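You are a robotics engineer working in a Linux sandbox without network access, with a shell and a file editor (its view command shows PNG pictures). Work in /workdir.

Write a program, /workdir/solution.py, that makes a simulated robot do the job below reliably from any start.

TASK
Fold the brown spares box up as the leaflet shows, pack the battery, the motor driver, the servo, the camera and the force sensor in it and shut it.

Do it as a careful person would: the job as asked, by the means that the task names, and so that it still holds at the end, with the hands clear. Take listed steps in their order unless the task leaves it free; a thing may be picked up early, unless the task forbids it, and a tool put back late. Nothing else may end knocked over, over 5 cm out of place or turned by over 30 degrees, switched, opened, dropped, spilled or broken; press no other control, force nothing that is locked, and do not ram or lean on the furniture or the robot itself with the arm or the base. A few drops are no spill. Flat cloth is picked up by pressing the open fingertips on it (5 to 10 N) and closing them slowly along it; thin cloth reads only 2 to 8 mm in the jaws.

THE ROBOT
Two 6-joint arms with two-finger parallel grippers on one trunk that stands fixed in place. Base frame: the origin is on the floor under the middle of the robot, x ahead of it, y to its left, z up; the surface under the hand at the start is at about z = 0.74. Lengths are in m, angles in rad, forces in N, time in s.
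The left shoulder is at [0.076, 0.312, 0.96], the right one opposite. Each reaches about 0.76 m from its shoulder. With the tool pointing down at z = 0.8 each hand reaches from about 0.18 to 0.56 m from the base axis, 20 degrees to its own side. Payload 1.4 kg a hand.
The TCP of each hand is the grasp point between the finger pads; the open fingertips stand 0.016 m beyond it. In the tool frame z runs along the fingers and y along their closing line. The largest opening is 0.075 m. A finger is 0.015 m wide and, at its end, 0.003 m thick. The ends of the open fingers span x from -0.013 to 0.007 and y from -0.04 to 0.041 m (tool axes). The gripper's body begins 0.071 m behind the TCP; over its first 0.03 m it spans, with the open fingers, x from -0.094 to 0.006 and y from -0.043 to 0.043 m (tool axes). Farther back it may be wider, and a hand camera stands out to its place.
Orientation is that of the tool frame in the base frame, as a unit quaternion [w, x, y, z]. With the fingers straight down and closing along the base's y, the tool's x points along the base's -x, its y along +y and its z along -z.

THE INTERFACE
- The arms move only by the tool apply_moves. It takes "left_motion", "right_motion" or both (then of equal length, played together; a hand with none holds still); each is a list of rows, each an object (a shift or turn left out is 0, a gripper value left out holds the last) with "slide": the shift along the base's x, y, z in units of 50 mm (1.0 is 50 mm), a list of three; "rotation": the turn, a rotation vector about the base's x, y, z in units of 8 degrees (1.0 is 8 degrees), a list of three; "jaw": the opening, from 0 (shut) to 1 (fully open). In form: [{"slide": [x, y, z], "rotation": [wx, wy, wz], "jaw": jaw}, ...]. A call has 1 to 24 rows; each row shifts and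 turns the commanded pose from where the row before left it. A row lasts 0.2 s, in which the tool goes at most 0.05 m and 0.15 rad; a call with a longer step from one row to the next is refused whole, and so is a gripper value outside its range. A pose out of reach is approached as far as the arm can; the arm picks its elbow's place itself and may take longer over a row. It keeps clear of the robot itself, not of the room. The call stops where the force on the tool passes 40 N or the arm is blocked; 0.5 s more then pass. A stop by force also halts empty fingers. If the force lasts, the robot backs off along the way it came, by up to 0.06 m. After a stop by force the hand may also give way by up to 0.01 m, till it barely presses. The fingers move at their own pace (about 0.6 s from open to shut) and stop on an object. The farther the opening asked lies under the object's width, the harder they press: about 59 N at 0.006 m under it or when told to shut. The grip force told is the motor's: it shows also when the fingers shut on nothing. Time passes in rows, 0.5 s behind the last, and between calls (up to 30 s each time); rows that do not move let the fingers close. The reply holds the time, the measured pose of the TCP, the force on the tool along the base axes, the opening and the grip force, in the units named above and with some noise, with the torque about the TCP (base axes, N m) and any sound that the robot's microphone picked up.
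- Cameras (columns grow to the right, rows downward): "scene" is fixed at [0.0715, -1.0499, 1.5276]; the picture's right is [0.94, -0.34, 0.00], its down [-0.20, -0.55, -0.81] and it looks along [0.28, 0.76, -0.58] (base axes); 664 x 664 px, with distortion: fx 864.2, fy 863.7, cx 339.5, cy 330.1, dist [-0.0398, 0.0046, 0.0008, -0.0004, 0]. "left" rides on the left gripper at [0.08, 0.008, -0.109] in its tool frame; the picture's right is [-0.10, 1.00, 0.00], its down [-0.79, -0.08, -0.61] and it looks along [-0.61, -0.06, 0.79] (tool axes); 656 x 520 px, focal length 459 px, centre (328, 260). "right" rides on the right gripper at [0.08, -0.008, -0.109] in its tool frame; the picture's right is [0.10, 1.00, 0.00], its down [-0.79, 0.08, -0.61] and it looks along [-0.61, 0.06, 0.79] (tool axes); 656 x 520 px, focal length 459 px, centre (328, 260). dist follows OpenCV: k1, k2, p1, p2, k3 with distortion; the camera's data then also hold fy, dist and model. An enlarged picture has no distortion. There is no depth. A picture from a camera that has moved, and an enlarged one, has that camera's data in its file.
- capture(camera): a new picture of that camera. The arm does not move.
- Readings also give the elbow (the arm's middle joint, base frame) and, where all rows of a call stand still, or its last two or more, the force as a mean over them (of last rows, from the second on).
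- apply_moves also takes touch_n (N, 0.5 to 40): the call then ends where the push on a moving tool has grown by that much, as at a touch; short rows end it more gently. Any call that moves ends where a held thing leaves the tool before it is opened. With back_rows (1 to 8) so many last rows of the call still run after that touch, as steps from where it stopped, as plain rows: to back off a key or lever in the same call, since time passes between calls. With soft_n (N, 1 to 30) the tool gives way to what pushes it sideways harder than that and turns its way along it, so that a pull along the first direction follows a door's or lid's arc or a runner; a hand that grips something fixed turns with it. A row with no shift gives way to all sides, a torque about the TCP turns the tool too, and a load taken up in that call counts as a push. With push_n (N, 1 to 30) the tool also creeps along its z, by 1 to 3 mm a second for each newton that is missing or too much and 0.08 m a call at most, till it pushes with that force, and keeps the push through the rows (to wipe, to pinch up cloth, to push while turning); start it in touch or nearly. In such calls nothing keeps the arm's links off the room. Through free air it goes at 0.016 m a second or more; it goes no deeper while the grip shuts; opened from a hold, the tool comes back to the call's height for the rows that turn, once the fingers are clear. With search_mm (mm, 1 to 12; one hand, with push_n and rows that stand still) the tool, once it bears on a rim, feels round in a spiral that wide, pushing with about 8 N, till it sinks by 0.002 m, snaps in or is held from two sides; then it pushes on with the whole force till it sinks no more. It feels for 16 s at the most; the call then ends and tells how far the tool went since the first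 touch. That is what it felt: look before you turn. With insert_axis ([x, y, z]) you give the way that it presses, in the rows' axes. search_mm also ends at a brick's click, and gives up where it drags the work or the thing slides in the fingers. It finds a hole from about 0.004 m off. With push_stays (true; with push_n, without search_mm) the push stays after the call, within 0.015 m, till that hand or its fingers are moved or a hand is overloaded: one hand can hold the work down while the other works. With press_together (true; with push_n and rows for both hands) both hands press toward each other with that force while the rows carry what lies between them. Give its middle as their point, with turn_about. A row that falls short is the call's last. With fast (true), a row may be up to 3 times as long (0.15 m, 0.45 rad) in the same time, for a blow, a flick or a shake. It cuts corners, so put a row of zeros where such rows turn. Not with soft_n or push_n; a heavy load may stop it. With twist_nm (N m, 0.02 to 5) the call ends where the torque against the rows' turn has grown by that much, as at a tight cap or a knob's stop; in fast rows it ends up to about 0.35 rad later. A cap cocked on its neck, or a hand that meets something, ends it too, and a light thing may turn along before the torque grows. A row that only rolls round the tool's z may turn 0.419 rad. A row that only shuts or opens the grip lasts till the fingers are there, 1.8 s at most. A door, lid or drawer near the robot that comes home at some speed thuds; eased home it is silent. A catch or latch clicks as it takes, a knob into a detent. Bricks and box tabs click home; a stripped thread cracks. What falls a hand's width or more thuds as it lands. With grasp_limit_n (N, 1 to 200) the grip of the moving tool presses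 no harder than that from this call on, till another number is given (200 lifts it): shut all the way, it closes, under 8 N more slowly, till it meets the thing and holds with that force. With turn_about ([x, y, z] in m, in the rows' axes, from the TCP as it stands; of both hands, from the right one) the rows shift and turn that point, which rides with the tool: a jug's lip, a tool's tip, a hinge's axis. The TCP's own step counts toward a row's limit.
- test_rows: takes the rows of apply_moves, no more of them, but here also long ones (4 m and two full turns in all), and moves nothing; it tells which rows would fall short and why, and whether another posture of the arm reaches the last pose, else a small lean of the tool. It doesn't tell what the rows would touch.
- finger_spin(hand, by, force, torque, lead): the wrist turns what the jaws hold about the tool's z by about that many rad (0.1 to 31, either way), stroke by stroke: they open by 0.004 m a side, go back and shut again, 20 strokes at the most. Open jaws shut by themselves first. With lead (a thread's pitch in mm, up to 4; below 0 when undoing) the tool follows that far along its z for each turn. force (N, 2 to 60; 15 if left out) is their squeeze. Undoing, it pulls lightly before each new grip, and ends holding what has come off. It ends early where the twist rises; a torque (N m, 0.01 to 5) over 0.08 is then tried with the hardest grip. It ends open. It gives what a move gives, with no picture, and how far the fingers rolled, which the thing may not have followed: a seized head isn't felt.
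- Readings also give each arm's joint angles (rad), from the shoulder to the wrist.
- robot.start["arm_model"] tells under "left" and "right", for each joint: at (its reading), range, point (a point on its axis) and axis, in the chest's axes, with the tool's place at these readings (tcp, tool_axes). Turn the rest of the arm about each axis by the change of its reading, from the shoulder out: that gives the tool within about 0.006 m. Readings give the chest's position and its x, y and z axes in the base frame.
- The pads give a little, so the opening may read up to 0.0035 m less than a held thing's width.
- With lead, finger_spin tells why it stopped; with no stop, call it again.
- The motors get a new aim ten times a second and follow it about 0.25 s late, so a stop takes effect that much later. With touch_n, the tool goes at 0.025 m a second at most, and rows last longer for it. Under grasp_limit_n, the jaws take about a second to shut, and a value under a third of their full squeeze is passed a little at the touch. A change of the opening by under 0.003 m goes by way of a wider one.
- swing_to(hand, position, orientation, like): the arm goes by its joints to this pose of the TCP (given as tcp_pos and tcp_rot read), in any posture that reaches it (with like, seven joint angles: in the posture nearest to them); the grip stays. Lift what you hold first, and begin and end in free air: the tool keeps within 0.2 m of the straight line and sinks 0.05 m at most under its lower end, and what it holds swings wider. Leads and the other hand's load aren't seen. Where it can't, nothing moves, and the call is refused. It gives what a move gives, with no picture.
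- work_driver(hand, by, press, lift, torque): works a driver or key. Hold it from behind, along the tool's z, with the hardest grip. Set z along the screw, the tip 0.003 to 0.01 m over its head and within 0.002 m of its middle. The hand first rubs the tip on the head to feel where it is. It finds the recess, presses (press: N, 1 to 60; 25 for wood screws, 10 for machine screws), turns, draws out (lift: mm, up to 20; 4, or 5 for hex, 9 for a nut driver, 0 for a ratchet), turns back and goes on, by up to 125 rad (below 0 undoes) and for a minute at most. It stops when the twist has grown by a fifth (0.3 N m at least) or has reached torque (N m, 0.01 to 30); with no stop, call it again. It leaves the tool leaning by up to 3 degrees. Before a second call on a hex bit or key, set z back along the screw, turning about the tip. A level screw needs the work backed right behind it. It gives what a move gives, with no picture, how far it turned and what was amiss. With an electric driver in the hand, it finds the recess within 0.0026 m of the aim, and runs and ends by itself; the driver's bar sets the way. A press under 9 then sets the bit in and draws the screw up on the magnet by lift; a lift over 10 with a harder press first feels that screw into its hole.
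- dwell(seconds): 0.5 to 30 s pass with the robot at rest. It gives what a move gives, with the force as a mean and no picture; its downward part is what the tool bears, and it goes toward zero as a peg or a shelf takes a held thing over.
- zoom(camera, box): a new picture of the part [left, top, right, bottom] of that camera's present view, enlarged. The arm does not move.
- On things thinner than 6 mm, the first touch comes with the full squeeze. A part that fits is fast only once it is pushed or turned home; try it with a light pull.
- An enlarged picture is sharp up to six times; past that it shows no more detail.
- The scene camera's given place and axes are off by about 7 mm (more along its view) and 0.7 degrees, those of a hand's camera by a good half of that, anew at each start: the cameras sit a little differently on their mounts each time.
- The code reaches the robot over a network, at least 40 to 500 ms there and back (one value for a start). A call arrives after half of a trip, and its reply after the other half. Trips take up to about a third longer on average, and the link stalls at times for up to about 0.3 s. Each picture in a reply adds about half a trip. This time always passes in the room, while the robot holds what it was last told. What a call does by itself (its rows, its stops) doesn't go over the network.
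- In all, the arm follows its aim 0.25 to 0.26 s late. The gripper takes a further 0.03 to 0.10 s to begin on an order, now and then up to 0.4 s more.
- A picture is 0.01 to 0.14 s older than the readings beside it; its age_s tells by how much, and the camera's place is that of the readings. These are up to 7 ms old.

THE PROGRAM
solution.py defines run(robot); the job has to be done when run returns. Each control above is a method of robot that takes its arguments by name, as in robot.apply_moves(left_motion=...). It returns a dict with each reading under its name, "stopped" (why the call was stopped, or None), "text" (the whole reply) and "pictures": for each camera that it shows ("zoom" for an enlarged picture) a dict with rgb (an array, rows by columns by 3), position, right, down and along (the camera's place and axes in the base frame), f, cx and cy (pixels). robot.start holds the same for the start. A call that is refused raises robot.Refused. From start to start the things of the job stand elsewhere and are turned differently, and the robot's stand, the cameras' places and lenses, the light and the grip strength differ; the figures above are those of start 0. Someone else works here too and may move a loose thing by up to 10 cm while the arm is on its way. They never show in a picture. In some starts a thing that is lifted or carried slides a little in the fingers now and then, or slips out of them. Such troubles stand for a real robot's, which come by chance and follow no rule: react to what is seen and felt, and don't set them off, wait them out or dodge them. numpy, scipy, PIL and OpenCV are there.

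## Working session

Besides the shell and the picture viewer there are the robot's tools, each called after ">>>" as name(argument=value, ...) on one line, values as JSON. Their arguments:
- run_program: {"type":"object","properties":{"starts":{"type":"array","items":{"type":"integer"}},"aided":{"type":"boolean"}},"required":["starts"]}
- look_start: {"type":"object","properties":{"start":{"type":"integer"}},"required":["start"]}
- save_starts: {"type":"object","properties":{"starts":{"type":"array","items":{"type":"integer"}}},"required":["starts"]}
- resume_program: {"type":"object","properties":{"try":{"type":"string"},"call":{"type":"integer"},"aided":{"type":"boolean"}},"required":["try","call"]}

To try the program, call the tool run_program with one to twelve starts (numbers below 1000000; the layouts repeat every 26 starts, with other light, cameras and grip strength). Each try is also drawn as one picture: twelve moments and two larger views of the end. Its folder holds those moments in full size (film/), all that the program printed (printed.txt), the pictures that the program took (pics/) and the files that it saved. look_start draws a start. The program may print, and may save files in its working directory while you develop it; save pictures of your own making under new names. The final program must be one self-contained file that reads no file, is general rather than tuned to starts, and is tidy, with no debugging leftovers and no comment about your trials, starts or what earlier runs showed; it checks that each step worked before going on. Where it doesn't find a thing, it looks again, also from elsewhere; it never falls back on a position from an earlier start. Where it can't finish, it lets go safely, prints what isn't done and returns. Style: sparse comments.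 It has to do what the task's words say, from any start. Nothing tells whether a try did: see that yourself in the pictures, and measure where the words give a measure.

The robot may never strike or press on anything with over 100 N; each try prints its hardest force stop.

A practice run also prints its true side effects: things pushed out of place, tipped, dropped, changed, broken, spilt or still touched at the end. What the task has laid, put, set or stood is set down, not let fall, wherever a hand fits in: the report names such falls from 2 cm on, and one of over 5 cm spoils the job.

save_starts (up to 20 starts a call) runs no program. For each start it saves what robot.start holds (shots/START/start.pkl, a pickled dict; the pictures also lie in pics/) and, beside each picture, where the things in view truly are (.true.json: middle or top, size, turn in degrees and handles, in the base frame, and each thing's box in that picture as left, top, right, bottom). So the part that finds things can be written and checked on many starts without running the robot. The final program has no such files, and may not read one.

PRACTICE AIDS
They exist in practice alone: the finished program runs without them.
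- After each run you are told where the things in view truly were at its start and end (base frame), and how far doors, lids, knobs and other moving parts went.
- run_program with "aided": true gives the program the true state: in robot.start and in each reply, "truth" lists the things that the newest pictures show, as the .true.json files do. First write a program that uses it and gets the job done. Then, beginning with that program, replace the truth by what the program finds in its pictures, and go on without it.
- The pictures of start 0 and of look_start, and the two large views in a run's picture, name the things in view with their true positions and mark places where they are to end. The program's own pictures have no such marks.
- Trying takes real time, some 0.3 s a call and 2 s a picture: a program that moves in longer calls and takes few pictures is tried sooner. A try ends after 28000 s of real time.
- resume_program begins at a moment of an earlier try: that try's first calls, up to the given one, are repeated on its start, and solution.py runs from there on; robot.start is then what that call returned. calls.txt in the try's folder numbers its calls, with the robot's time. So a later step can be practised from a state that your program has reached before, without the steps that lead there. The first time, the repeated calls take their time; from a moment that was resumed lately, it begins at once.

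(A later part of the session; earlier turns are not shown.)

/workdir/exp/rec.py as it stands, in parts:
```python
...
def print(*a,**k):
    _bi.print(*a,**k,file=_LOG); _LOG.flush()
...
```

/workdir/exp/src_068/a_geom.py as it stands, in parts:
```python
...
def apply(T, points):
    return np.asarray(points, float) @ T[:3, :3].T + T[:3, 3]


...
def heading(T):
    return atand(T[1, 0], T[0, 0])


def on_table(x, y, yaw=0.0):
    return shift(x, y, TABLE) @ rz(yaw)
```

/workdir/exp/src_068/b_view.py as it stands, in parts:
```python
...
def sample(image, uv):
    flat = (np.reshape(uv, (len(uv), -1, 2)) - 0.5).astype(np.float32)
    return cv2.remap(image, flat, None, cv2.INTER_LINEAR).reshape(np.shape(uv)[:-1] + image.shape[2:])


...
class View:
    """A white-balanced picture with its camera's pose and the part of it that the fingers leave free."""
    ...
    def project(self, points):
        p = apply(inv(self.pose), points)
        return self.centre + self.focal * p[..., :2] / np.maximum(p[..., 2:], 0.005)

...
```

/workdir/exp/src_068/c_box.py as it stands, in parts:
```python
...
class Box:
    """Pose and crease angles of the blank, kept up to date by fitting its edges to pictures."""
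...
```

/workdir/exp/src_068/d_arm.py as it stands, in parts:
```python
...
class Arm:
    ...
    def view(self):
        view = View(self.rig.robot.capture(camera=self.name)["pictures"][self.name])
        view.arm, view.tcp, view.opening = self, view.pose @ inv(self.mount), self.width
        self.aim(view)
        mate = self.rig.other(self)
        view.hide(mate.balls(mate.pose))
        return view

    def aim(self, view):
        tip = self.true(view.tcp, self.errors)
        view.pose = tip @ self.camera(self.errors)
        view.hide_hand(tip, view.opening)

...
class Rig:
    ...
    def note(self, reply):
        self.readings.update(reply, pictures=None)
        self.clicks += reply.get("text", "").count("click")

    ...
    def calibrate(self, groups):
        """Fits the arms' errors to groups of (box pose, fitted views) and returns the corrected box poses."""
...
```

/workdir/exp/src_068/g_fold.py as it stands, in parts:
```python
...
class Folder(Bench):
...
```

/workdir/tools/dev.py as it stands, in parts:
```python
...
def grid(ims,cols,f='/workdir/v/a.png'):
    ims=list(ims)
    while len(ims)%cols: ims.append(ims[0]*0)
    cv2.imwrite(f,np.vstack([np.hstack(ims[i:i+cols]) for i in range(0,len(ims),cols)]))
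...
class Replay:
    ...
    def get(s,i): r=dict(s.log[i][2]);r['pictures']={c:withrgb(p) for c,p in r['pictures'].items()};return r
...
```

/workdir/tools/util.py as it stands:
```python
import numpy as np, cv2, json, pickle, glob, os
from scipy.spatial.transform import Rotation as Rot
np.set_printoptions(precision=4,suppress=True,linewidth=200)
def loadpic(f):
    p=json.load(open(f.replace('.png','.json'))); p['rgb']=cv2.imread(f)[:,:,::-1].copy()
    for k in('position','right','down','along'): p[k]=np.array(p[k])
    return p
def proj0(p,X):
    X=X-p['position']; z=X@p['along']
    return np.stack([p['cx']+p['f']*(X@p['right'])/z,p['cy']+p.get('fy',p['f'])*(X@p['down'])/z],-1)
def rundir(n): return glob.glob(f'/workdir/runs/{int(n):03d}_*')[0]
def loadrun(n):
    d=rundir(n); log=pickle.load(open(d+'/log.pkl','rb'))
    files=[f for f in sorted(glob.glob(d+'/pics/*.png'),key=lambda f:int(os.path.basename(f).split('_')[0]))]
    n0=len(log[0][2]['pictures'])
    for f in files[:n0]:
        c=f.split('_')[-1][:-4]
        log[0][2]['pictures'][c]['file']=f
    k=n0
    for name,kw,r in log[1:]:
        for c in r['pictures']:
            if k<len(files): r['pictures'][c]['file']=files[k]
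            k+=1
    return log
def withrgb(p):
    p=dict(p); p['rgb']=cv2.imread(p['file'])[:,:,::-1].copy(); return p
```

>>> run_program(starts=[0,2,3,5,6,8,9,10,11,12], aided=true)

```text
start 0: the program ran to its end; ended at 52 s after 30 calls; force stops 0; side effects: none; picture: runs/069_start0/film.png
truly, at the start (base frame, m): brown spares box middle [0.412, -0.065, 0.741], turned 19.0 degrees; battery middle [0.443, 0.382, 0.749], turned -148.0 degrees; brown spares box inside top [0.411, -0.064, 0.743], turned 19.0 degrees; motor driver middle [0.536, 0.402, 0.749], turned 115.0 degrees; servo middle [0.472, -0.353, 0.75], turned 67.0 degrees; camera middle [0.286, -0.376, 0.75], turned 87.0 degrees; force sensor middle [0.426, 0.291, 0.749], turned -47.0 degrees; brown spares box left side middle [0.302, -0.102, 0.741], turned to 0.0 degrees (shut 90.0, open 0.0); brown spares box left front ear middle [0.338, -0.209, 0.741], turned to -0.0 degrees (shut 90.0, open 0.0); brown spares box left back ear middle [0.267, 0.002, 0.741], turned to 0.0 degrees (shut 90.0, open 0.0); brown spares box front wall middle [0.447, -0.17, 0.741], turned to -0.0 degrees (shut 90.0, open 0.0); brown spares box back wall middle [0.376, 0.04, 0.741], turned to -0.0 degrees (shut 90.0, open 0.0); brown spares box wall top middle [0.456, -0.196, 0.741], turned to -0.0 degrees (shut 90.0, open 0.0); brown spares box inner wall middle [0.464, -0.222, 0.741], turned to 0.0 degrees (shut 90.0, open 0.0); brown spares box right side middle [0.521, -0.028, 0.741], turned to 0.0 degrees (shut 90.0, open 0.0); brown spares box left lid wing middle [0.242, 0.109, 0.741], turned to 0.0 degrees (shut 90.0, open 0.0)
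truly, at the end (base frame, m): brown spares box middle [0.412, -0.065, 0.741], turned 19.0 degrees; battery middle [0.443, 0.382, 0.749], turned -148.0 degrees; brown spares box inside top [0.411, -0.064, 0.743], turned 19.0 degrees; motor driver middle [0.536, 0.402, 0.749], turned 115.0 degrees; servo middle [0.472, -0.353, 0.75], turned 67.0 degrees; camera middle [0.286, -0.376, 0.75], turned 87.0 degrees; force sensor middle [0.426, 0.291, 0.749], turned -47.0 degrees; brown spares box lid flap middle [0.31, 0.235, 0.741], turned to 0.0 degrees (shut 90.0, open 0.0); brown spares box left front ear middle [0.338, -0.209, 0.741], turned to -0.0 degrees (shut 90.0, open 0.0); brown spares box right lid wing middle [0.442, 0.176, 0.741], turned to 0.0 degrees (shut 90.0, open 0.0); brown spares box lid middle [0.343, 0.14, 0.741], turned to 0.0 degrees (shut 90.0, open 0.0); brown spares box left side middle [0.302, -0.102, 0.741], turned to 0.0 degrees (shut 90.0, open 0.0); brown spares box inner wall middle [0.464, -0.222, 0.741], turned to 0.0 degrees (shut 90.0, open 0.0); brown spares box wall top middle [0.456, -0.196, 0.741], turned to -0.0 degrees (shut 90.0, open 0.0); brown spares box front wall middle [0.447, -0.17, 0.741], turned to -0.0 degrees (shut 90.0, open 0.0); brown spares box left lid wing middle [0.242, 0.109, 0.741], turned to 0.0 degrees (shut 90.0, open 0.0)
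truly, parts that move: brown spares box left side turns from 90 (shut) to 0 (open) degrees: 0 at the start, 0 to 0 on the way, 0 at the end; brown spares box left front ear turns from 90 (shut) to 0 (open) degrees: -0 at the start, -0 to -0 on the way, -0 at the end; brown spares box left back ear turns from 90 (shut) to 0 (open) degrees: 0 at the start, 0 to 0 on the way, 0 at the end; brown spares box front wall turns from 90 (shut) to 0 (open) degrees: -0 at the start, -0 to -0 on the way, -0 at the end; brown spares box back wall turns from 90 (shut) to 0 (open) degrees: -0 at the start, -0 to -0 on the way, -0 at the end; brown spares box wall top turns from 90 (shut) to 0 (open) degrees: -0 at the start, -0 to -0 on the way, -0 at the end; brown spares box inner wall turns from 90 (shut) to 0 (open) degrees: 0 at the start, 0 to 0 on the way, 0 at the end; brown spares box right side turns from 90 (shut) to 0 (open) degrees: 0 at the start, 0 to 0 on the way, 0 at the end

start 2: the program ran to its end; ended at 53 s after 30 calls; force stops 0; side effects: none; picture: runs/069_start2/film.png
truly, at the start (base frame, m): brown spares box middle [0.471, -0.113, 0.741], turned -18.0 degrees; battery middle [0.364, 0.109, 0.749], turned -49.0 degrees; brown spares box inside top [0.471, -0.112, 0.743], turned -18.0 degrees; motor driver middle [0.625, 0.243, 0.749], turned 14.0 degrees; servo middle [0.374, -0.364, 0.75], turned -76.0 degrees; camera middle [0.563, -0.426, 0.75], turned 99.0 degrees; force sensor middle [0.663, 0.369, 0.749], turned 91.0 degrees; brown spares box left front ear middle [0.326, -0.184, 0.741], turned to -0.0 degrees (shut 90.0, open 0.0); brown spares box left side middle [0.361, -0.077, 0.741], turned to 0.0 degrees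 (shut 90.0, open 0.0); brown spares box front wall middle [0.436, -0.218, 0.741], turned to -0.0 degrees (shut 90.0, open 0.0); brown spares box wall top middle [0.428, -0.245, 0.741], turned to -0.0 degrees (shut 90.0, open 0.0); brown spares box inner wall middle [0.419, -0.27, 0.741], turned to 0.0 degrees (shut 90.0, open 0.0); brown spares box left back ear middle [0.395, 0.027, 0.741], turned to 0.0 degrees (shut 90.0, open 0.0); brown spares box back wall middle [0.505, -0.008, 0.741], turned to -0.0 degrees (shut 90.0, open 0.0); brown spares box right front ear middle [0.546, -0.256, 0.741], turned to -0.0 degrees (shut 90.0, open 0.0); brown spares box right side middle [0.581, -0.149, 0.741], turned to 0.0 degrees (shut 90.0, open 0.0)
truly, at the end (base frame, m): brown spares box middle [0.471, -0.113, 0.741], turned -18.0 degrees; battery middle [0.364, 0.109, 0.749], turned -49.0 degrees; brown spares box inside top [0.471, -0.112, 0.743], turned -18.0 degrees; motor driver middle [0.625, 0.243, 0.749], turned 14.0 degrees; servo middle [0.374, -0.364, 0.75], turned -76.0 degrees; camera middle [0.563, -0.426, 0.75], turned 99.0 degrees; force sensor middle [0.663, 0.369, 0.749], turned 91.0 degrees; brown spares box inner wall middle [0.419, -0.27, 0.741], turned to 0.0 degrees (shut 90.0, open 0.0); brown spares box right front ear middle [0.546, -0.256, 0.741], turned to -0.0 degrees (shut 90.0, open 0.0); brown spares box wall top middle [0.428, -0.245, 0.741], turned to -0.0 degrees (shut 90.0, open 0.0); brown spares box front wall middle [0.436, -0.218, 0.741], turned to -0.0 degrees (shut 90.0, open 0.0); brown spares box lid flap middle [0.57, 0.188, 0.741], turned to 0.0 degrees (shut 90.0, open 0.0); brown spares box right side middle [0.581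, -0.149, 0.741], turned to 0.0 degrees (shut 90.0, open 0.0); brown spares box left front ear middle [0.326, -0.184, 0.741], turned to -0.0 degrees (shut 90.0, open 0.0); brown spares box left lid wing middle [0.439, 0.128, 0.741], turned to 0.0 degrees (shut 90.0, open 0.0); brown spares box lid middle [0.538, 0.092, 0.741], turned to 0.0 degrees (shut 90.0, open 0.0)
truly, parts that move: brown spares box left front ear turns from 90 (shut) to 0 (open) degrees: -0 at the start, -0 to -0 on the way, -0 at the end; brown spares box left side turns from 90 (shut) to 0 (open) degrees: 0 at the start, 0 to 0 on the way, 0 at the end; brown spares box front wall turns from 90 (shut) to 0 (open) degrees: -0 at the start, -0 to -0 on the way, -0 at the end; brown spares box wall top turns from 90 (shut) to 0 (open) degrees: -0 at the start, -0 to -0 on the way, -0 at the end; brown spares box inner wall turns from 90 (shut) to 0 (open) degrees: 0 at the start, 0 to 0 on the way, 0 at the end; brown spares box left back ear turns from 90 (shut) to 0 (open) degrees: 0 at the start, 0 to 0 on the way, 0 at the end; brown spares box back wall turns from 90 (shut) to 0 (open) degrees: -0 at the start, -0 to -0 on the way, -0 at the end; brown spares box right front ear turns from 90 (shut) to 0 (open) degrees: -0 at the start, -0 to -0 on the way, -0 at the end

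start 3: the program ran to its end; ended at 54 s after 30 calls; force stops 0; side effects: none; picture: runs/069_start3/film.png
truly, at the start (base frame, m): brown spares box middle [0.538, -0.122, 0.741], turned 37.0 degrees; battery middle [0.425, 0.28, 0.749], turned 21.0 degrees; brown spares box inside top [0.537, -0.12, 0.743], turned 37.0 degrees; motor driver middle [0.615, 0.308, 0.749], turned 154.0 degrees; servo middle [0.366, -0.368, 0.75], turned -116.0 degrees; camera middle [0.355, -0.26, 0.75], turned -77.0 degrees; force sensor middle [0.669, 0.179, 0.749], turned 52.0 degrees; brown spares box left back ear middle [0.38, -0.104, 0.741], turned to 0.0 degrees (shut 90.0, open 0.0); brown spares box left side middle [0.446, -0.192, 0.741], turned to 0.0 degrees (shut 90.0, open 0.0); brown spares box left lid wing middle [0.321, -0.011, 0.741], turned to 0.0 degrees (shut 90.0, open 0.0); brown spares box back wall middle [0.471, -0.033, 0.741], turned to -0.0 degrees (shut 90.0, open 0.0); brown spares box left front ear middle [0.514, -0.281, 0.741], turned to -0.0 degrees (shut 90.0, open 0.0); brown spares box lid middle [0.408, 0.051, 0.741], turned to 0.0 degrees (shut 90.0, open 0.0); brown spares box front wall middle [0.605, -0.21, 0.741], turned to -0.0 degrees (shut 90.0, open 0.0); brown spares box wall top middle [0.622, -0.232, 0.741], turned to -0.0 degrees (shut 90.0, open 0.0); brown spares box inner wall middle [0.638, -0.253, 0.741], turned to 0.0 degrees (shut 90.0, open 0.0)
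truly, at the end (base frame, m): brown spares box middle [0.538, -0.122, 0.741], turned 37.0 degrees; battery middle [0.425, 0.28, 0.749], turned 21.0 degrees; brown spares box inside top [0.537, -0.12, 0.743], turned 37.0 degrees; motor driver middle [0.615, 0.308, 0.749], turned 154.0 degrees; servo middle [0.366, -0.368, 0.75], turned -116.0 degrees; camera middle [0.355, -0.26, 0.75], turned -77.0 degrees; force sensor middle [0.669, 0.179, 0.749], turned 52.0 degrees; brown spares box left side middle [0.446, -0.192, 0.741], turned to 0.0 degrees (shut 90.0, open 0.0); brown spares box right lid wing middle [0.49, 0.117, 0.741], turned to 0.0 degrees (shut 90.0, open 0.0); brown spares box left front ear middle [0.514, -0.281, 0.741], turned to -0.0 degrees (shut 90.0, open 0.0); brown spares box right back ear middle [0.564, 0.036, 0.741], turned to 0.0 degrees (shut 90.0, open 0.0); brown spares box left back ear middle [0.38, -0.104, 0.741], turned to 0.0 degrees (shut 90.0, open 0.0); brown spares box lid middle [0.408, 0.051, 0.741], turned to 0.0 degrees (shut 90.0, open 0.0); brown spares box right side middle [0.63, -0.052, 0.741], turned to 0.0 degrees (shut 90.0, open 0.0); brown spares box left lid wing middle [0.321, -0.011, 0.741], turned to 0.0 degrees (shut 90.0, open 0.0); brown spares box lid flap middle [0.347, 0.131, 0.741], turned to 0.0 degrees (shut 90.0, open 0.0)
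truly, parts that move: brown spares box left back ear turns from 90 (shut) to 0 (open) degrees: 0 at the start, 0 to 0 on the way, 0 at the end; brown spares box left side turns from 90 (shut) to 0 (open) degrees: 0 at the start, 0 to 0 on the way, 0 at the end; brown spares box left lid wing turns from 90 (shut) to 0 (open) degrees: 0 at the start, 0 to 0 on the way, 0 at the end; brown spares box back wall turns from 90 (shut) to 0 (open) degrees: -0 at the start, -0 to -0 on the way, -0 at the end; brown spares box left front ear turns from 90 (shut) to 0 (open) degrees: -0 at the start, -0 to -0 on the way, -0 at the end; brown spares box lid turns from 90 (shut) to 0 (open) degrees: 0 at the start, 0 to 0 on the way, 0 at the end; brown spares box front wall turns from 90 (shut) to 0 (open) degrees: -0 at the start, -0 to -0 on the way, -0 at the end; brown spares box wall top turns from 90 (shut) to 0 (open) degrees: -0 at the start, -0 to -0 on the way, -0 at the end

start 5: the program ran to its end; ended at 61 s after 30 calls; force stops 0; side effects: none; picture: runs/069_start5/film.png
truly, at the start (base frame, m): brown spares box middle [0.417, 0.04, 0.741], turned -167.0 degrees; battery middle [0.638, 0.213, 0.749], turned -47.0 degrees; brown spares box inside top [0.417, 0.038, 0.743], turned -167.0 degrees; motor driver middle [0.53, 0.43, 0.749], turned 95.0 degrees; servo middle [0.284, -0.336, 0.75], turned 121.0 degrees; camera middle [0.278, -0.207, 0.75], turned 38.0 degrees; force sensor middle [0.37, 0.374, 0.749], turned -64.0 degrees; brown spares box right side middle [0.304, 0.014, 0.741], turned to 0.0 degrees (shut 90.0, open 0.0); brown spares box right back ear middle [0.328, -0.093, 0.741], turned to 0.0 degrees (shut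 90.0, open 0.0); brown spares box right front ear middle [0.279, 0.124, 0.741], turned to -0.0 degrees (shut 90.0, open 0.0); brown spares box back wall middle [0.441, -0.068, 0.741], turned to -0.0 degrees (shut 90.0, open 0.0); brown spares box right lid wing middle [0.362, -0.197, 0.741], turned to 0.0 degrees (shut 90.0, open 0.0); brown spares box lid middle [0.465, -0.171, 0.741], turned to 0.0 degrees (shut 90.0, open 0.0); brown spares box front wall middle [0.392, 0.148, 0.741], turned to -0.0 degrees (shut 90.0, open 0.0); brown spares box wall top middle [0.386, 0.175, 0.741], turned to -0.0 degrees (shut 90.0, open 0.0); brown spares box inner wall middle [0.38, 0.201, 0.741], turned to 0.0 degrees (shut 90.0, open 0.0)
truly, at the end (base frame, m): brown spares box middle [0.417, 0.04, 0.741], turned -167.0 degrees; battery middle [0.638, 0.213, 0.749], turned -47.0 degrees; motor driver middle [0.53, 0.43, 0.749], turned 95.0 degrees; servo middle [0.284, -0.336, 0.75], turned 121.0 degrees; camera middle [0.278, -0.207, 0.75], turned 38.0 degrees; force sensor middle [0.37, 0.374, 0.749], turned -64.0 degrees; brown spares box right lid wing middle [0.362, -0.197, 0.741], turned to 0.0 degrees (shut 90.0, open 0.0); brown spares box inner wall middle [0.38, 0.201, 0.741], turned to 0.0 degrees (shut 90.0, open 0.0); brown spares box wall top middle [0.386, 0.175, 0.741], turned to -0.0 degrees (shut 90.0, open 0.0); brown spares box front wall middle [0.392, 0.148, 0.741], turned to -0.0 degrees (shut 90.0, open 0.0); brown spares box right back ear middle [0.328, -0.093, 0.741], turned to 0.0 degrees (shut 90.0, open 0.0); brown spares box left front ear middle [0.504, 0.175, 0.741], turned to -0.0 degrees (shut 90.0, open 0.0); brown spares box lid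 flap middle [0.487, -0.269, 0.741], turned to 0.0 degrees (shut 90.0, open 0.0); brown spares box lid middle [0.465, -0.171, 0.741], turned to 0.0 degrees (shut 90.0, open 0.0); brown spares box right front ear middle [0.279, 0.124, 0.741], turned to -0.0 degrees (shut 90.0, open 0.0); brown spares box back wall middle [0.441, -0.068, 0.741], turned to -0.0 degrees (shut 90.0, open 0.0)
truly, parts that move: brown spares box right side turns from 90 (shut) to 0 (open) degrees: 0 at the start, 0 to 0 on the way, 0 at the end; brown spares box right back ear turns from 90 (shut) to 0 (open) degrees: 0 at the start, 0 to 0 on the way, 0 at the end; brown spares box right front ear turns from 90 (shut) to 0 (open) degrees: -0 at the start, -0 to -0 on the way, -0 at the end; brown spares box back wall turns from 90 (shut) to 0 (open) degrees: -0 at the start, -0 to -0 on the way, -0 at the end; brown spares box right lid wing turns from 90 (shut) to 0 (open) degrees: 0 at the start, 0 to 0 on the way, 0 at the end; brown spares box lid turns from 90 (shut) to 0 (open) degrees: 0 at the start, 0 to 0 on the way, 0 at the end; brown spares box front wall turns from 90 (shut) to 0 (open) degrees: -0 at the start, -0 to -0 on the way, -0 at the end; brown spares box wall top turns from 90 (shut) to 0 (open) degrees: -0 at the start, -0 to -0 on the way, -0 at the end

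start 6: the program ran to its end; ended at 61 s after 30 calls; force stops 0; side effects: none; picture: runs/069_start6/film.png
truly, at the start (base frame, m): brown spares box middle [0.493, -0.056, 0.741], turned 5.0 degrees; battery middle [0.562, 0.362, 0.749], turned 32.0 degrees; brown spares box inside top [0.493, -0.054, 0.743], turned 5.0 degrees; motor driver middle [0.703, 0.38, 0.749], turned 8.0 degrees; servo middle [0.323, -0.168, 0.75], turned 46.0 degrees; camera middle [0.313, -0.285, 0.75], turned -98.0 degrees; force sensor middle [0.356, 0.337, 0.749], turned 55.0 degrees; brown spares box left side middle [0.378, -0.065, 0.741], turned to 0.0 degrees (shut 90.0, open 0.0); brown spares box left front ear middle [0.387, -0.177, 0.741], turned to -0.0 degrees (shut 90.0, open 0.0); brown spares box left back ear middle [0.369, 0.044, 0.741], turned to 0.0 degrees (shut 90.0, open 0.0); brown spares box front wall middle [0.502, -0.166, 0.741], turned to -0.0 degrees (shut 90.0, open 0.0); brown spares box wall top middle [0.505, -0.193, 0.741], turned to -0.0 degrees (shut 90.0, open 0.0); brown spares box back wall middle [0.484, 0.055, 0.741], turned to -0.0 degrees (shut 90.0, open 0.0); brown spares box left lid wing middle [0.369, 0.154, 0.741], turned to 0.0 degrees (shut 90.0, open 0.0); brown spares box inner wall middle [0.507, -0.22, 0.741], turned to 0.0 degrees (shut 90.0, open 0.0); brown spares box lid flap middle [0.466, 0.26, 0.741], turned to 0.0 degrees (shut 90.0, open 0.0)
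truly, at the end (base frame, m): brown spares box middle [0.493, -0.056, 0.741], turned 5.0 degrees; battery middle [0.562, 0.362, 0.749], turned 32.0 degrees; brown spares box inside top [0.493, -0.054, 0.743], turned 5.0 degrees; motor driver middle [0.703, 0.38, 0.749], turned 8.0 degrees; servo middle [0.323, -0.168, 0.75], turned 46.0 degrees; camera middle [0.313, -0.285, 0.75], turned -98.0 degrees; force sensor middle [0.356, 0.337, 0.749], turned 55.0 degrees; brown spares box left front ear middle [0.387, -0.177, 0.741], turned to -0.0 degrees (shut 90.0, open 0.0); brown spares box lid flap middle [0.466, 0.26, 0.741], turned to 0.0 degrees (shut 90.0, open 0.0); brown spares box left lid wing middle [0.369, 0.154, 0.741], turned to 0.0 degrees (shut 90.0, open 0.0); brown spares box inner wall middle [0.507, -0.22, 0.741], turned to 0.0 degrees (shut 90.0, open 0.0); brown spares box wall top middle [0.505, -0.193, 0.741], turned to -0.0 degrees (shut 90.0, open 0.0); brown spares box lid middle [0.475, 0.16, 0.741], turned to 0.0 degrees (shut 90.0, open 0.0); brown spares box left side middle [0.378, -0.065, 0.741], turned to 0.0 degrees (shut 90.0, open 0.0); brown spares box front wall middle [0.502, -0.166, 0.741], turned to -0.0 degrees (shut 90.0, open 0.0); brown spares box right lid wing middle [0.58, 0.172, 0.741], turned to 0.0 degrees (shut 90.0, open 0.0)
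truly, parts that move: brown spares box left side turns from 90 (shut) to 0 (open) degrees: 0 at the start, 0 to 0 on the way, 0 at the end; brown spares box left front ear turns from 90 (shut) to 0 (open) degrees: -0 at the start, -0 to -0 on the way, -0 at the end; brown spares box left back ear turns from 90 (shut) to 0 (open) degrees: 0 at the start, 0 to 0 on the way, 0 at the end; brown spares box front wall turns from 90 (shut) to 0 (open) degrees: -0 at the start, -0 to -0 on the way, -0 at the end; brown spares box wall top turns from 90 (shut) to 0 (open) degrees: -0 at the start, -0 to -0 on the way, -0 at the end; brown spares box back wall turns from 90 (shut) to 0 (open) degrees: -0 at the start, -0 to -0 on the way, -0 at the end; brown spares box left lid wing turns from 90 (shut) to 0 (open) degrees: 0 at the start, 0 to 0 on the way, 0 at the end; brown spares box inner wall turns from 90 (shut) to 0 (open) degrees: 0 at the start, 0 to 0 on the way, 0 at the end

start 8: the program ran to its end; ended at 62 s after 30 calls; force stops 0; side effects: none; picture: runs/069_start8/film.png
truly, at the start (base frame, m): brown spares box middle [0.458, 0.011, 0.741], turned 12.0 degrees; battery middle [0.361, 0.413, 0.749], turned 129.0 degrees; brown spares box inside top [0.458, 0.013, 0.743], turned 12.0 degrees; motor driver middle [0.624, 0.203, 0.749], turned 121.0 degrees; servo middle [0.35, -0.261, 0.75], turned 132.0 degrees; camera middle [0.512, -0.279, 0.75], turned -151.0 degrees; force sensor middle [0.483, 0.374, 0.749], turned -61.0 degrees; brown spares box left front ear middle [0.368, -0.123, 0.741], turned to -0.0 degrees (shut 90.0, open 0.0); brown spares box left side middle [0.345, -0.013, 0.741], turned to 0.0 degrees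 (shut 90.0, open 0.0); brown spares box left back ear middle [0.322, 0.095, 0.741], turned to 0.0 degrees (shut 90.0, open 0.0); brown spares box left lid wing middle [0.31, 0.204, 0.741], turned to 0.0 degrees (shut 90.0, open 0.0); brown spares box front wall middle [0.481, -0.097, 0.741], turned to -0.0 degrees (shut 90.0, open 0.0); brown spares box wall top middle [0.487, -0.124, 0.741], turned to -0.0 degrees (shut 90.0, open 0.0); brown spares box inner wall middle [0.492, -0.15, 0.741], turned to 0.0 degrees (shut 90.0, open 0.0); brown spares box back wall middle [0.435, 0.119, 0.741], turned to -0.0 degrees (shut 90.0, open 0.0); brown spares box lid middle [0.413, 0.223, 0.741], turned to 0.0 degrees (shut 90.0, open 0.0)
truly, at the end (base frame, m): brown spares box middle [0.458, 0.011, 0.741], turned 12.0 degrees; battery middle [0.361, 0.413, 0.749], turned 129.0 degrees; brown spares box inside top [0.458, 0.013, 0.743], turned 12.0 degrees; motor driver middle [0.624, 0.203, 0.749], turned 121.0 degrees; servo middle [0.35, -0.261, 0.75], turned 132.0 degrees; camera middle [0.512, -0.279, 0.75], turned -151.0 degrees; force sensor middle [0.483, 0.374, 0.749], turned -61.0 degrees; brown spares box lid flap middle [0.393, 0.321, 0.741], turned to 0.0 degrees (shut 90.0, open 0.0); brown spares box inner wall middle [0.492, -0.15, 0.741], turned to 0.0 degrees (shut 90.0, open 0.0); brown spares box right lid wing middle [0.516, 0.248, 0.741], turned to 0.0 degrees (shut 90.0, open 0.0); brown spares box lid middle [0.413, 0.223, 0.741], turned to 0.0 degrees (shut 90.0, open 0.0); brown spares box wall top middle [0.487, -0.124, 0.741], turned to -0.0 degrees (shut 90.0, open 0.0); brown spares box left front ear middle [0.368, -0.123, 0.741], turned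 to -0.0 degrees (shut 90.0, open 0.0); brown spares box front wall middle [0.481, -0.097, 0.741], turned to -0.0 degrees (shut 90.0, open 0.0); brown spares box left lid wing middle [0.31, 0.204, 0.741], turned to 0.0 degrees (shut 90.0, open 0.0); brown spares box right front ear middle [0.594, -0.075, 0.741], turned to -0.0 degrees (shut 90.0, open 0.0)
truly, parts that move: brown spares box left front ear turns from 90 (shut) to 0 (open) degrees: -0 at the start, -0 to -0 on the way, -0 at the end; brown spares box left side turns from 90 (shut) to 0 (open) degrees: 0 at the start, 0 to 0 on the way, 0 at the end; brown spares box left back ear turns from 90 (shut) to 0 (open) degrees: 0 at the start, 0 to 0 on the way, 0 at the end; brown spares box left lid wing turns from 90 (shut) to 0 (open) degrees: 0 at the start, 0 to 0 on the way, 0 at the end; brown spares box front wall turns from 90 (shut) to 0 (open) degrees: -0 at the start, -0 to -0 on the way, -0 at the end; brown spares box wall top turns from 90 (shut) to 0 (open) degrees: -0 at the start, -0 to -0 on the way, -0 at the end; brown spares box inner wall turns from 90 (shut) to 0 (open) degrees: 0 at the start, 0 to 0 on the way, 0 at the end; brown spares box back wall turns from 90 (shut) to 0 (open) degrees: -0 at the start, -0 to -0 on the way, -0 at the end

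start 9: the program ran to its end; ended at 61 s after 30 calls; force stops 0; side effects: none; picture: runs/069_start9/film.png
truly, at the start (base frame, m): brown spares box middle [0.382, 0.043, 0.741], turned 6.0 degrees; brown spares box inside top [0.381, 0.045, 0.743], turned 6.0 degrees; motor driver middle [0.209, 0.203, 0.749], turned 73.0 degrees; servo middle [0.228, -0.105, 0.75], turned -87.0 degrees; camera middle [0.234, -0.226, 0.75], turned 179.0 degrees; force sensor middle [0.52, 0.401, 0.749], turned -164.0 degrees; brown spares box left side middle [0.267, 0.03, 0.741], turned to 0.0 degrees (shut 90.0, open 0.0); brown spares box left front ear middle [0.279, -0.081, 0.741], turned to -0.0 degrees (shut 90.0, open 0.0); brown spares box left back ear middle [0.254, 0.14, 0.741], turned to 0.0 degrees (shut 90.0, open 0.0); brown spares box front wall middle [0.394, -0.067, 0.741], turned to -0.0 degrees (shut 90.0, open 0.0); brown spares box wall top middle [0.397, -0.094, 0.741], turned to -0.0 degrees (shut 90.0, open 0.0); brown spares box back wall middle [0.369, 0.154, 0.741], turned to -0.0 degrees (shut 90.0, open 0.0); brown spares box lid middle [0.357, 0.258, 0.741], turned to 0.0 degrees (shut 90.0, open 0.0); brown spares box inner wall middle [0.4, -0.121, 0.741], turned to 0.0 degrees (shut 90.0, open 0.0); brown spares box left lid wing middle [0.252, 0.25, 0.741], turned to 0.0 degrees (shut 90.0, open 0.0); brown spares box lid flap middle [0.346, 0.359, 0.741], turned to 0.0 degrees (shut 90.0, open 0.0)
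truly, at the end (base frame, m): brown spares box middle [0.382, 0.043, 0.741], turned 6.0 degrees; brown spares box inside top [0.381, 0.045, 0.743], turned 6.0 degrees; motor driver middle [0.209, 0.203, 0.749], turned 73.0 degrees; servo middle [0.228, -0.105, 0.75], turned -87.0 degrees; camera middle [0.234, -0.226, 0.75], turned 179.0 degrees; force sensor middle [0.52, 0.401, 0.749], turned -164.0 degrees; brown spares box right lid wing middle [0.462, 0.273, 0.741], turned to 0.0 degrees (shut 90.0, open 0.0); brown spares box lid flap middle [0.346, 0.359, 0.741], turned to 0.0 degrees (shut 90.0, open 0.0); brown spares box lid middle [0.357, 0.258, 0.741], turned to 0.0 degrees (shut 90.0, open 0.0); brown spares box left front ear middle [0.279, -0.081, 0.741], turned to -0.0 degrees (shut 90.0, open 0.0); brown spares box right back ear middle [0.484, 0.166, 0.741], turned to 0.0 degrees (shut 90.0, open 0.0); brown spares box inner wall middle [0.4, -0.121, 0.741], turned to 0.0 degrees (shut 90.0, open 0.0); brown spares box back wall middle [0.369, 0.154, 0.741], turned to -0.0 degrees (shut 90.0, open 0.0); brown spares box left lid wing middle [0.252, 0.25, 0.741], turned to 0.0 degrees (shut 90.0, open 0.0); brown spares box front wall middle [0.394, -0.067, 0.741], turned to -0.0 degrees (shut 90.0, open 0.0); brown spares box left side middle [0.267, 0.03, 0.741], turned to 0.0 degrees (shut 90.0, open 0.0)
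truly, parts that move: brown spares box left side turns from 90 (shut) to 0 (open) degrees: 0 at the start, 0 to 0 on the way, 0 at the end; brown spares box left front ear turns from 90 (shut) to 0 (open) degrees: -0 at the start, -0 to -0 on the way, -0 at the end; brown spares box left back ear turns from 90 (shut) to 0 (open) degrees: 0 at the start, 0 to 0 on the way, 0 at the end; brown spares box front wall turns from 90 (shut) to 0 (open) degrees: -0 at the start, -0 to -0 on the way, -0 at the end; brown spares box wall top turns from 90 (shut) to 0 (open) degrees: -0 at the start, -0 to -0 on the way, -0 at the end; brown spares box back wall turns from 90 (shut) to 0 (open) degrees: -0 at the start, -0 to -0 on the way, -0 at the end; brown spares box lid turns from 90 (shut) to 0 (open) degrees: 0 at the start, 0 to 0 on the way, 0 at the end; brown spares box inner wall turns from 90 (shut) to 0 (open) degrees: 0 at the start, 0 to 0 on the way, 0 at the end

start 10: the program ran to its end; ended at 45 s after 30 calls; force stops 0; side effects: none; picture: runs/069_start10/film.png
truly, at the start (base frame, m): brown spares box middle [0.488, -0.067, 0.741], turned -10.0 degrees; battery middle [0.377, 0.331, 0.749], turned 14.0 degrees; motor driver middle [0.647, 0.394, 0.749], turned -5.0 degrees; servo middle [0.356, -0.32, 0.75], turned -7.0 degrees; camera middle [0.499, -0.322, 0.75], turned -155.0 degrees; force sensor middle [0.727, 0.311, 0.749], turned 101.0 degrees; brown spares box inner wall middle [0.461, -0.23, 0.741], turned to 0.0 degrees (shut 90.0, open 0.0); brown spares box left front ear middle [0.355, -0.159, 0.741], turned to -0.0 degrees (shut 90.0, open 0.0); brown spares box wall top middle [0.465, -0.203, 0.741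], turned to -0.0 degrees (shut 90.0, open 0.0); brown spares box front wall middle [0.47, -0.176, 0.741], turned to -0.0 degrees (shut 90.0, open 0.0)
truly, at the end (base frame, m): brown spares box middle [0.488, -0.067, 0.741], turned -10.0 degrees; battery middle [0.377, 0.331, 0.749], turned 14.0 degrees; brown spares box inside top [0.488, -0.066, 0.743], turned -10.0 degrees; motor driver middle [0.647, 0.394, 0.749], turned -5.0 degrees; servo middle [0.356, -0.32, 0.75], turned -7.0 degrees; camera middle [0.499, -0.322, 0.75], turned -155.0 degrees; force sensor middle [0.727, 0.311, 0.749], turned 101.0 degrees; brown spares box inner wall middle [0.461, -0.23, 0.741], turned to 0.0 degrees (shut 90.0, open 0.0); brown spares box wall top middle [0.465, -0.203, 0.741], turned to -0.0 degrees (shut 90.0, open 0.0); brown spares box lid flap middle [0.541, 0.246, 0.741], turned to 0.0 degrees (shut 90.0, open 0.0); brown spares box front wall middle [0.47, -0.176, 0.741], turned to -0.0 degrees (shut 90.0, open 0.0); brown spares box right front ear middle [0.583, -0.197, 0.741], turned to -0.0 degrees (shut 90.0, open 0.0); brown spares box right lid wing middle [0.629, 0.131, 0.741], turned to 0.0 degrees (shut 90.0, open 0.0); brown spares box lid middle [0.524, 0.146, 0.741], turned to 0.0 degrees (shut 90.0, open 0.0); brown spares box left side middle [0.374, -0.048, 0.741], turned to 0.0 degrees (shut 90.0, open 0.0); brown spares box right side middle [0.602, -0.087, 0.741], turned to 0.0 degrees (shut 90.0, open 0.0)
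truly, parts that move: brown spares box inner wall turns from 90 (shut) to 0 (open) degrees: 0 at the start, 0 to 0 on the way, 0 at the end; brown spares box left front ear turns from 90 (shut) to 0 (open) degrees: -0 at the start, -0 to -0 on the way, -0 at the end; brown spares box wall top turns from 90 (shut) to 0 (open) degrees: -0 at the start, -0 to -0 on the way, -0 at the end; brown spares box front wall turns from 90 (shut) to 0 (open) degrees: -0 at the start, -0 to -0 on the way, -0 at the end; brown spares box left lid wing turns from 90 (shut) to 0 (open) degrees: 0 at the start, 0 to 0 on the way, 0 at the end; brown spares box left back ear turns from 90 (shut) to 0 (open) degrees: 0 at the start, 0 to 0 on the way, 0 at the end; brown spares box left side turns from 90 (shut) to 0 (open) degrees: 0 at the start, 0 to 0 on the way, 0 at the end; brown spares box lid flap turns from 90 (shut) to 0 (open) degrees: 0 at the start, 0 to 0 on the way, 0 at the end

start 11: the program ran to its end; ended at 64 s after 30 calls; force stops 0; side effects: none; picture: runs/069_start11/film.png
truly, at the start (base frame, m): brown spares box middle [0.404, 0.109, 0.741], turned -8.0 degrees; battery middle [0.535, 0.482, 0.749], turned -136.0 degrees; brown spares box inside top [0.404, 0.111, 0.743], turned -8.0 degrees; motor driver middle [0.654, 0.443, 0.749], turned 128.0 degrees; servo middle [0.401, -0.208, 0.75], turned 82.0 degrees; camera middle [0.492, -0.148, 0.75], turned 75.0 degrees; force sensor middle [0.388, 0.479, 0.749], turned -84.0 degrees; brown spares box left front ear middle [0.274, 0.014, 0.741], turned to -0.0 degrees (shut 90.0, open 0.0); brown spares box inner wall middle [0.381, -0.054, 0.741], turned to 0.0 degrees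 (shut 90.0, open 0.0); brown spares box wall top middle [0.384, -0.027, 0.741], turned to -0.0 degrees (shut 90.0, open 0.0); brown spares box front wall middle [0.388, 0.0, 0.741], turned to -0.0 degrees (shut 90.0, open 0.0); brown spares box left side middle [0.289, 0.126, 0.741], turned to 0.0 degrees (shut 90.0, open 0.0); brown spares box right front ear middle [0.502, -0.018, 0.741], turned to -0.0 degrees (shut 90.0, open 0.0); brown spares box left back ear middle [0.305, 0.235, 0.741], turned to 0.0 degrees (shut 90.0, open 0.0); brown spares box right side middle [0.518, 0.093, 0.741], turned to 0.0 degrees (shut 90.0, open 0.0); brown spares box lid flap middle [0.448, 0.424, 0.741], turned to 0.0 degrees (shut 90.0, open 0.0)
truly, at the end (base frame, m): brown spares box middle [0.404, 0.109, 0.741], turned -8.0 degrees; battery middle [0.535, 0.482, 0.749], turned -136.0 degrees; brown spares box inside top [0.404, 0.111, 0.743], turned -8.0 degrees; servo middle [0.401, -0.208, 0.75], turned 82.0 degrees; camera middle [0.492, -0.148, 0.75], turned 75.0 degrees; force sensor middle [0.388, 0.479, 0.749], turned -84.0 degrees; brown spares box lid flap middle [0.448, 0.424, 0.741], turned to 0.0 degrees (shut 90.0, open 0.0); brown spares box left lid wing middle [0.33, 0.342, 0.741], turned to 0.0 degrees (shut 90.0, open 0.0); brown spares box lid middle [0.434, 0.324, 0.741], turned to 0.0 degrees (shut 90.0, open 0.0); brown spares box inner wall middle [0.381, -0.054, 0.741], turned to 0.0 degrees (shut 90.0, open 0.0); brown spares box wall top middle [0.384, -0.027, 0.741], turned to -0.0 degrees (shut 90.0, open 0.0); brown spares box right front ear middle [0.502, -0.018, 0.741], turned to -0.0 degrees (shut 90.0, open 0.0); brown spares box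 front wall middle [0.388, 0.0, 0.741], turned to -0.0 degrees (shut 90.0, open 0.0); brown spares box right lid wing middle [0.539, 0.312, 0.741], turned to 0.0 degrees (shut 90.0, open 0.0); brown spares box back wall middle [0.419, 0.219, 0.741], turned to -0.0 degrees (shut 90.0, open 0.0); brown spares box left front ear middle [0.274, 0.014, 0.741], turned to -0.0 degrees (shut 90.0, open 0.0)
truly, parts that move: brown spares box left front ear turns from 90 (shut) to 0 (open) degrees: -0 at the start, -0 to -0 on the way, -0 at the end; brown spares box inner wall turns from 90 (shut) to 0 (open) degrees: 0 at the start, 0 to 0 on the way, 0 at the end; brown spares box wall top turns from 90 (shut) to 0 (open) degrees: -0 at the start, -0 to -0 on the way, -0 at the end; brown spares box front wall turns from 90 (shut) to 0 (open) degrees: -0 at the start, -0 to -0 on the way, -0 at the end; brown spares box left side turns from 90 (shut) to 0 (open) degrees: 0 at the start, 0 to 0 on the way, 0 at the end; brown spares box right front ear turns from 90 (shut) to 0 (open) degrees: -0 at the start, -0 to -0 on the way, -0 at the end; brown spares box left back ear turns from 90 (shut) to 0 (open) degrees: 0 at the start, 0 to 0 on the way, 0 at the end; brown spares box right side turns from 90 (shut) to 0 (open) degrees: 0 at the start, 0 to 0 on the way, 0 at the end

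start 12: the program ran to its end; ended at 47 s after 30 calls; force stops 0; side effects: none; picture: runs/069_start12/film.png
truly, at the start (base frame, m): brown spares box middle [0.377, 0.036, 0.741], turned 21.0 degrees; battery middle [0.303, 0.406, 0.749], turned -165.0 degrees; brown spares box inside top [0.376, 0.037, 0.743], turned 21.0 degrees; motor driver middle [0.572, 0.326, 0.749], turned 171.0 degrees; servo middle [0.243, -0.243, 0.75], turned -152.0 degrees; camera middle [0.323, -0.25, 0.75], turned -32.0 degrees; force sensor middle [0.274, 0.534, 0.749], turned 72.0 degrees; brown spares box lid middle [0.299, 0.238, 0.741], turned to 0.0 degrees (shut 90.0, open 0.0); brown spares box lid flap middle [0.263, 0.332, 0.741], turned to 0.0 degrees (shut 90.0, open 0.0); brown spares box right lid wing middle [0.397, 0.278, 0.741], turned to 0.0 degrees (shut 90.0, open 0.0); brown spares box back wall middle [0.337, 0.139, 0.741], turned to -0.0 degrees (shut 90.0, open 0.0); brown spares box left lid wing middle [0.2, 0.203, 0.741], turned to 0.0 degrees (shut 90.0, open 0.0); socket middle [0.49, -0.621, 0.974], turned -92.0 degrees; brown spares box right back ear middle [0.445, 0.18, 0.741], turned to 0.0 degrees (shut 90.0, open 0.0); brown spares box left back ear middle [0.23, 0.097, 0.741], turned to 0.0 degrees (shut 90.0, open 0.0); brown spares box left front ear middle [0.309, -0.111, 0.741], turned to -0.0 degrees (shut 90.0, open 0.0)
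truly, at the end (base frame, m): brown spares box middle [0.377, 0.036, 0.741], turned 21.0 degrees; battery middle [0.303, 0.406, 0.749], turned -165.0 degrees; brown spares box inside top [0.376, 0.037, 0.743], turned 21.0 degrees; motor driver middle [0.572, 0.326, 0.749], turned 171.0 degrees; servo middle [0.243, -0.243, 0.75], turned -152.0 degrees; camera middle [0.323, -0.25, 0.75], turned -32.0 degrees; force sensor middle [0.274, 0.534, 0.749], turned 72.0 degrees; brown spares box left front ear middle [0.309, -0.111, 0.741], turned to -0.0 degrees (shut 90.0, open 0.0); brown spares box lid flap middle [0.263, 0.332, 0.741], turned to 0.0 degrees (shut 90.0, open 0.0); brown spares box inner wall middle [0.436, -0.118, 0.741], turned to 0.0 degrees (shut 90.0, open 0.0); brown spares box wall top middle [0.426, -0.093, 0.741], turned to -0.0 degrees (shut 90.0, open 0.0); brown spares box front wall middle [0.417, -0.068, 0.741], turned to -0.0 degrees (shut 90.0, open 0.0); brown spares box left side middle [0.269, -0.006, 0.741], turned to 0.0 degrees (shut 90.0, open 0.0); brown spares box lid middle [0.299, 0.238, 0.741], turned to 0.0 degrees (shut 90.0, open 0.0); brown spares box right lid wing middle [0.397, 0.278, 0.741], turned to 0.0 degrees (shut 90.0, open 0.0); brown spares box left lid wing middle [0.2, 0.203, 0.741], turned to 0.0 degrees (shut 90.0, open 0.0)
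truly, parts that move: brown spares box lid turns from 90 (shut) to 0 (open) degrees: 0 at the start, 0 to 0 on the way, 0 at the end; brown spares box lid flap turns from 90 (shut) to 0 (open) degrees: 0 at the start, 0 to 0 on the way, 0 at the end; brown spares box right lid wing turns from 90 (shut) to 0 (open) degrees: 0 at the start, 0 to 0 on the way, 0 at the end; brown spares box back wall turns from 90 (shut) to 0 (open) degrees: -0 at the start, -0 to -0 on the way, -0 at the end; brown spares box left lid wing turns from 90 (shut) to 0 (open) degrees: 0 at the start, 0 to 0 on the way, 0 at the end; brown spares box right back ear turns from 90 (shut) to 0 (open) degrees: 0 at the start, 0 to 0 on the way, 0 at the end; brown spares box left back ear turns from 90 (shut) to 0 (open) degrees: 0 at the start, 0 to 0 on the way, 0 at the end; brown spares box left front ear turns from 90 (shut) to 0 (open) degrees: -0 at the start, -0 to -0 on the way, -0 at the end
```

```bash
cd /workdir; grep -h -A8 -E "Traceback|!!" runs/069*/log.txt | cut -c1-200 | head -40
```

```text
(no output)
```

```bash
cd /workdir && for d in runs/069*; do echo $d $(stat -c %y $d/pics/000_left.png | cut -c12-19) $(stat -c %y $d/film.png| cut -c12-19); done; cat > tools/mkset.py <<'E'
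from dev import *
N=['battery','motor driver','force sensor','servo','camera']
out={}
for d in sorted(glob.glob('/workdir/runs/069*'))+['/workdir/runs/025_start1','/workdir/runs/044_start4','/workdir/runs/044_start7']:
    s=int(d.split('start')[-1]);R=Replay(d)
    T={}
    for _,_,r in R.log[:31 if '069' in d else 19][::-1]: T.update({t['name']:t for t in r.get('truth',[])})
    b=Folder(R);Rig.play=lambda s,**k:None
    views=[];pics=[]
    for i,(n,kw,r) in enumerate(R.log[:31 if '069' in d else 19]):
        if n=='apply_moves': b.rig.note(r)
        if n=='capture' and kw['camera']!='scene':
            R.i=i-1;v=getattr(b,kw['camera']).view();views.append(v);pics.append((r['pictures'][kw['camera']],{t['name']:t.get('box') for t in r['truth']}))
    b.box=Box(on_table(*T['brown spares box']['centre'][:2],T['brown spares box']['yaw']))
    b.calibrate(views[:10])
    for v in views: v.arm.aim(v)
    print(s,b.box.pose[:2,3]-T['brown spares box']['centre'][:2],heading(b.box.pose)-T['brown spares box']['yaw'],T['battery']['centre'])
    out[s]=dict(T=T,box=b.box.pose,views=[(p,bx,v.pose,np.packbits(v.free),v.arm.name) for v,(p,bx) in zip(views,pics)])
pickle.dump(out,open('/workdir/set.pkl','wb'))
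E
./py tools/mkset.py; cat >> tools/dev.py <<'E'
def loadset():
    S=pickle.load(open('/workdir/set.pkl','rb'))
    for s,D in sorted(S.items()):
        vs=[]
        for p,bx,pose,free,name in D['views']:
            v=View(withrgb(p));v.pose=pose;v.free=np.unpackbits(free).reshape(v.free.shape)>0;v.bx=bx;v.name=name;vs.append(v)
        yield s,D['T'],D['box'],vs
E
./py - <<'E'
from dev import *
rows=[[],[],[],[],[]]
for s,T,box,vs in loadset():
    if len(vs)<18: continue
    for r,(n,v) in zip(rows,[('force sensor',vs[15]),('servo',vs[16]),('camera',vs[17]),('force sensor',vs[10]),('battery',vs[14])]):
        g=np.stack(np.meshgrid(np.arange(-95,95)*.0005,np.arange(-95,95)*-.0005,[0.019]),-1)[:,:,0]
        r.append(np.clip(sample(v.rgb,v.project(apply(on_table(*T[n]['centre'][:2],T[n]['yaw']),g))),0,255).astype(np.uint8)[:,:,::-1])
grid(sum(rows,[]),10)
E
```

```text
runs/069_start0 00:00:00 00:00:00
runs/069_start10 00:00:00 00:00:00
runs/069_start11 00:00:00 00:00:00
runs/069_start12 00:00:00 00:00:00
runs/069_start2 00:00:00 00:00:00
runs/069_start3 00:00:00 00:00:00
runs/069_start5 00:00:00 00:00:00
runs/069_start6 00:00:00 00:00:00
runs/069_start8 00:00:00 00:00:00
runs/069_start9 00:00:00 00:00:00
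0 [0.0053 0.0018] 0.048302638576558365 [0.443, 0.382, 0.749]
10 [0.0086 0.0002] 0.4460259659702164 [0.377, 0.331, 0.749]
11 [0.0019 0.0006] 0.3488552072790885 [0.535, 0.482, 0.749]
12 [-0.0016  0.0008] 0.6576251815655816 [0.303, 0.406, 0.749]
2 [ 0.0038 -0.0032] -0.42036580465565265 [0.364, 0.109, 0.749]
3 [-0.0042 -0.0008] 0.04247907471075507 [0.425, 0.28, 0.749]
5 [-0.0021  0.0039] 0.26384307558171827 [0.638, 0.213, 0.749]
6 [-0.0015 -0.0012] -0.3309357646645523 [0.562, 0.362, 0.749]
8 [0.0066 0.0021] 0.3770849354585728 [0.361, 0.413, 0.749]
9 [0.0043 0.0019] 1.4372363303726727 [0.258, 0.495, 0.749]
1 [-0.001   0.0043] 1.0839455930216886 [0.515, 0.478, 0.749]
4 [-0.0038 -0.008 ] -0.436306862744281 [0.25, 0.385, 0.749]
7 [0.0035 0.0077] 1.543778458682712 [0.605, 0.455, 0.749]
```

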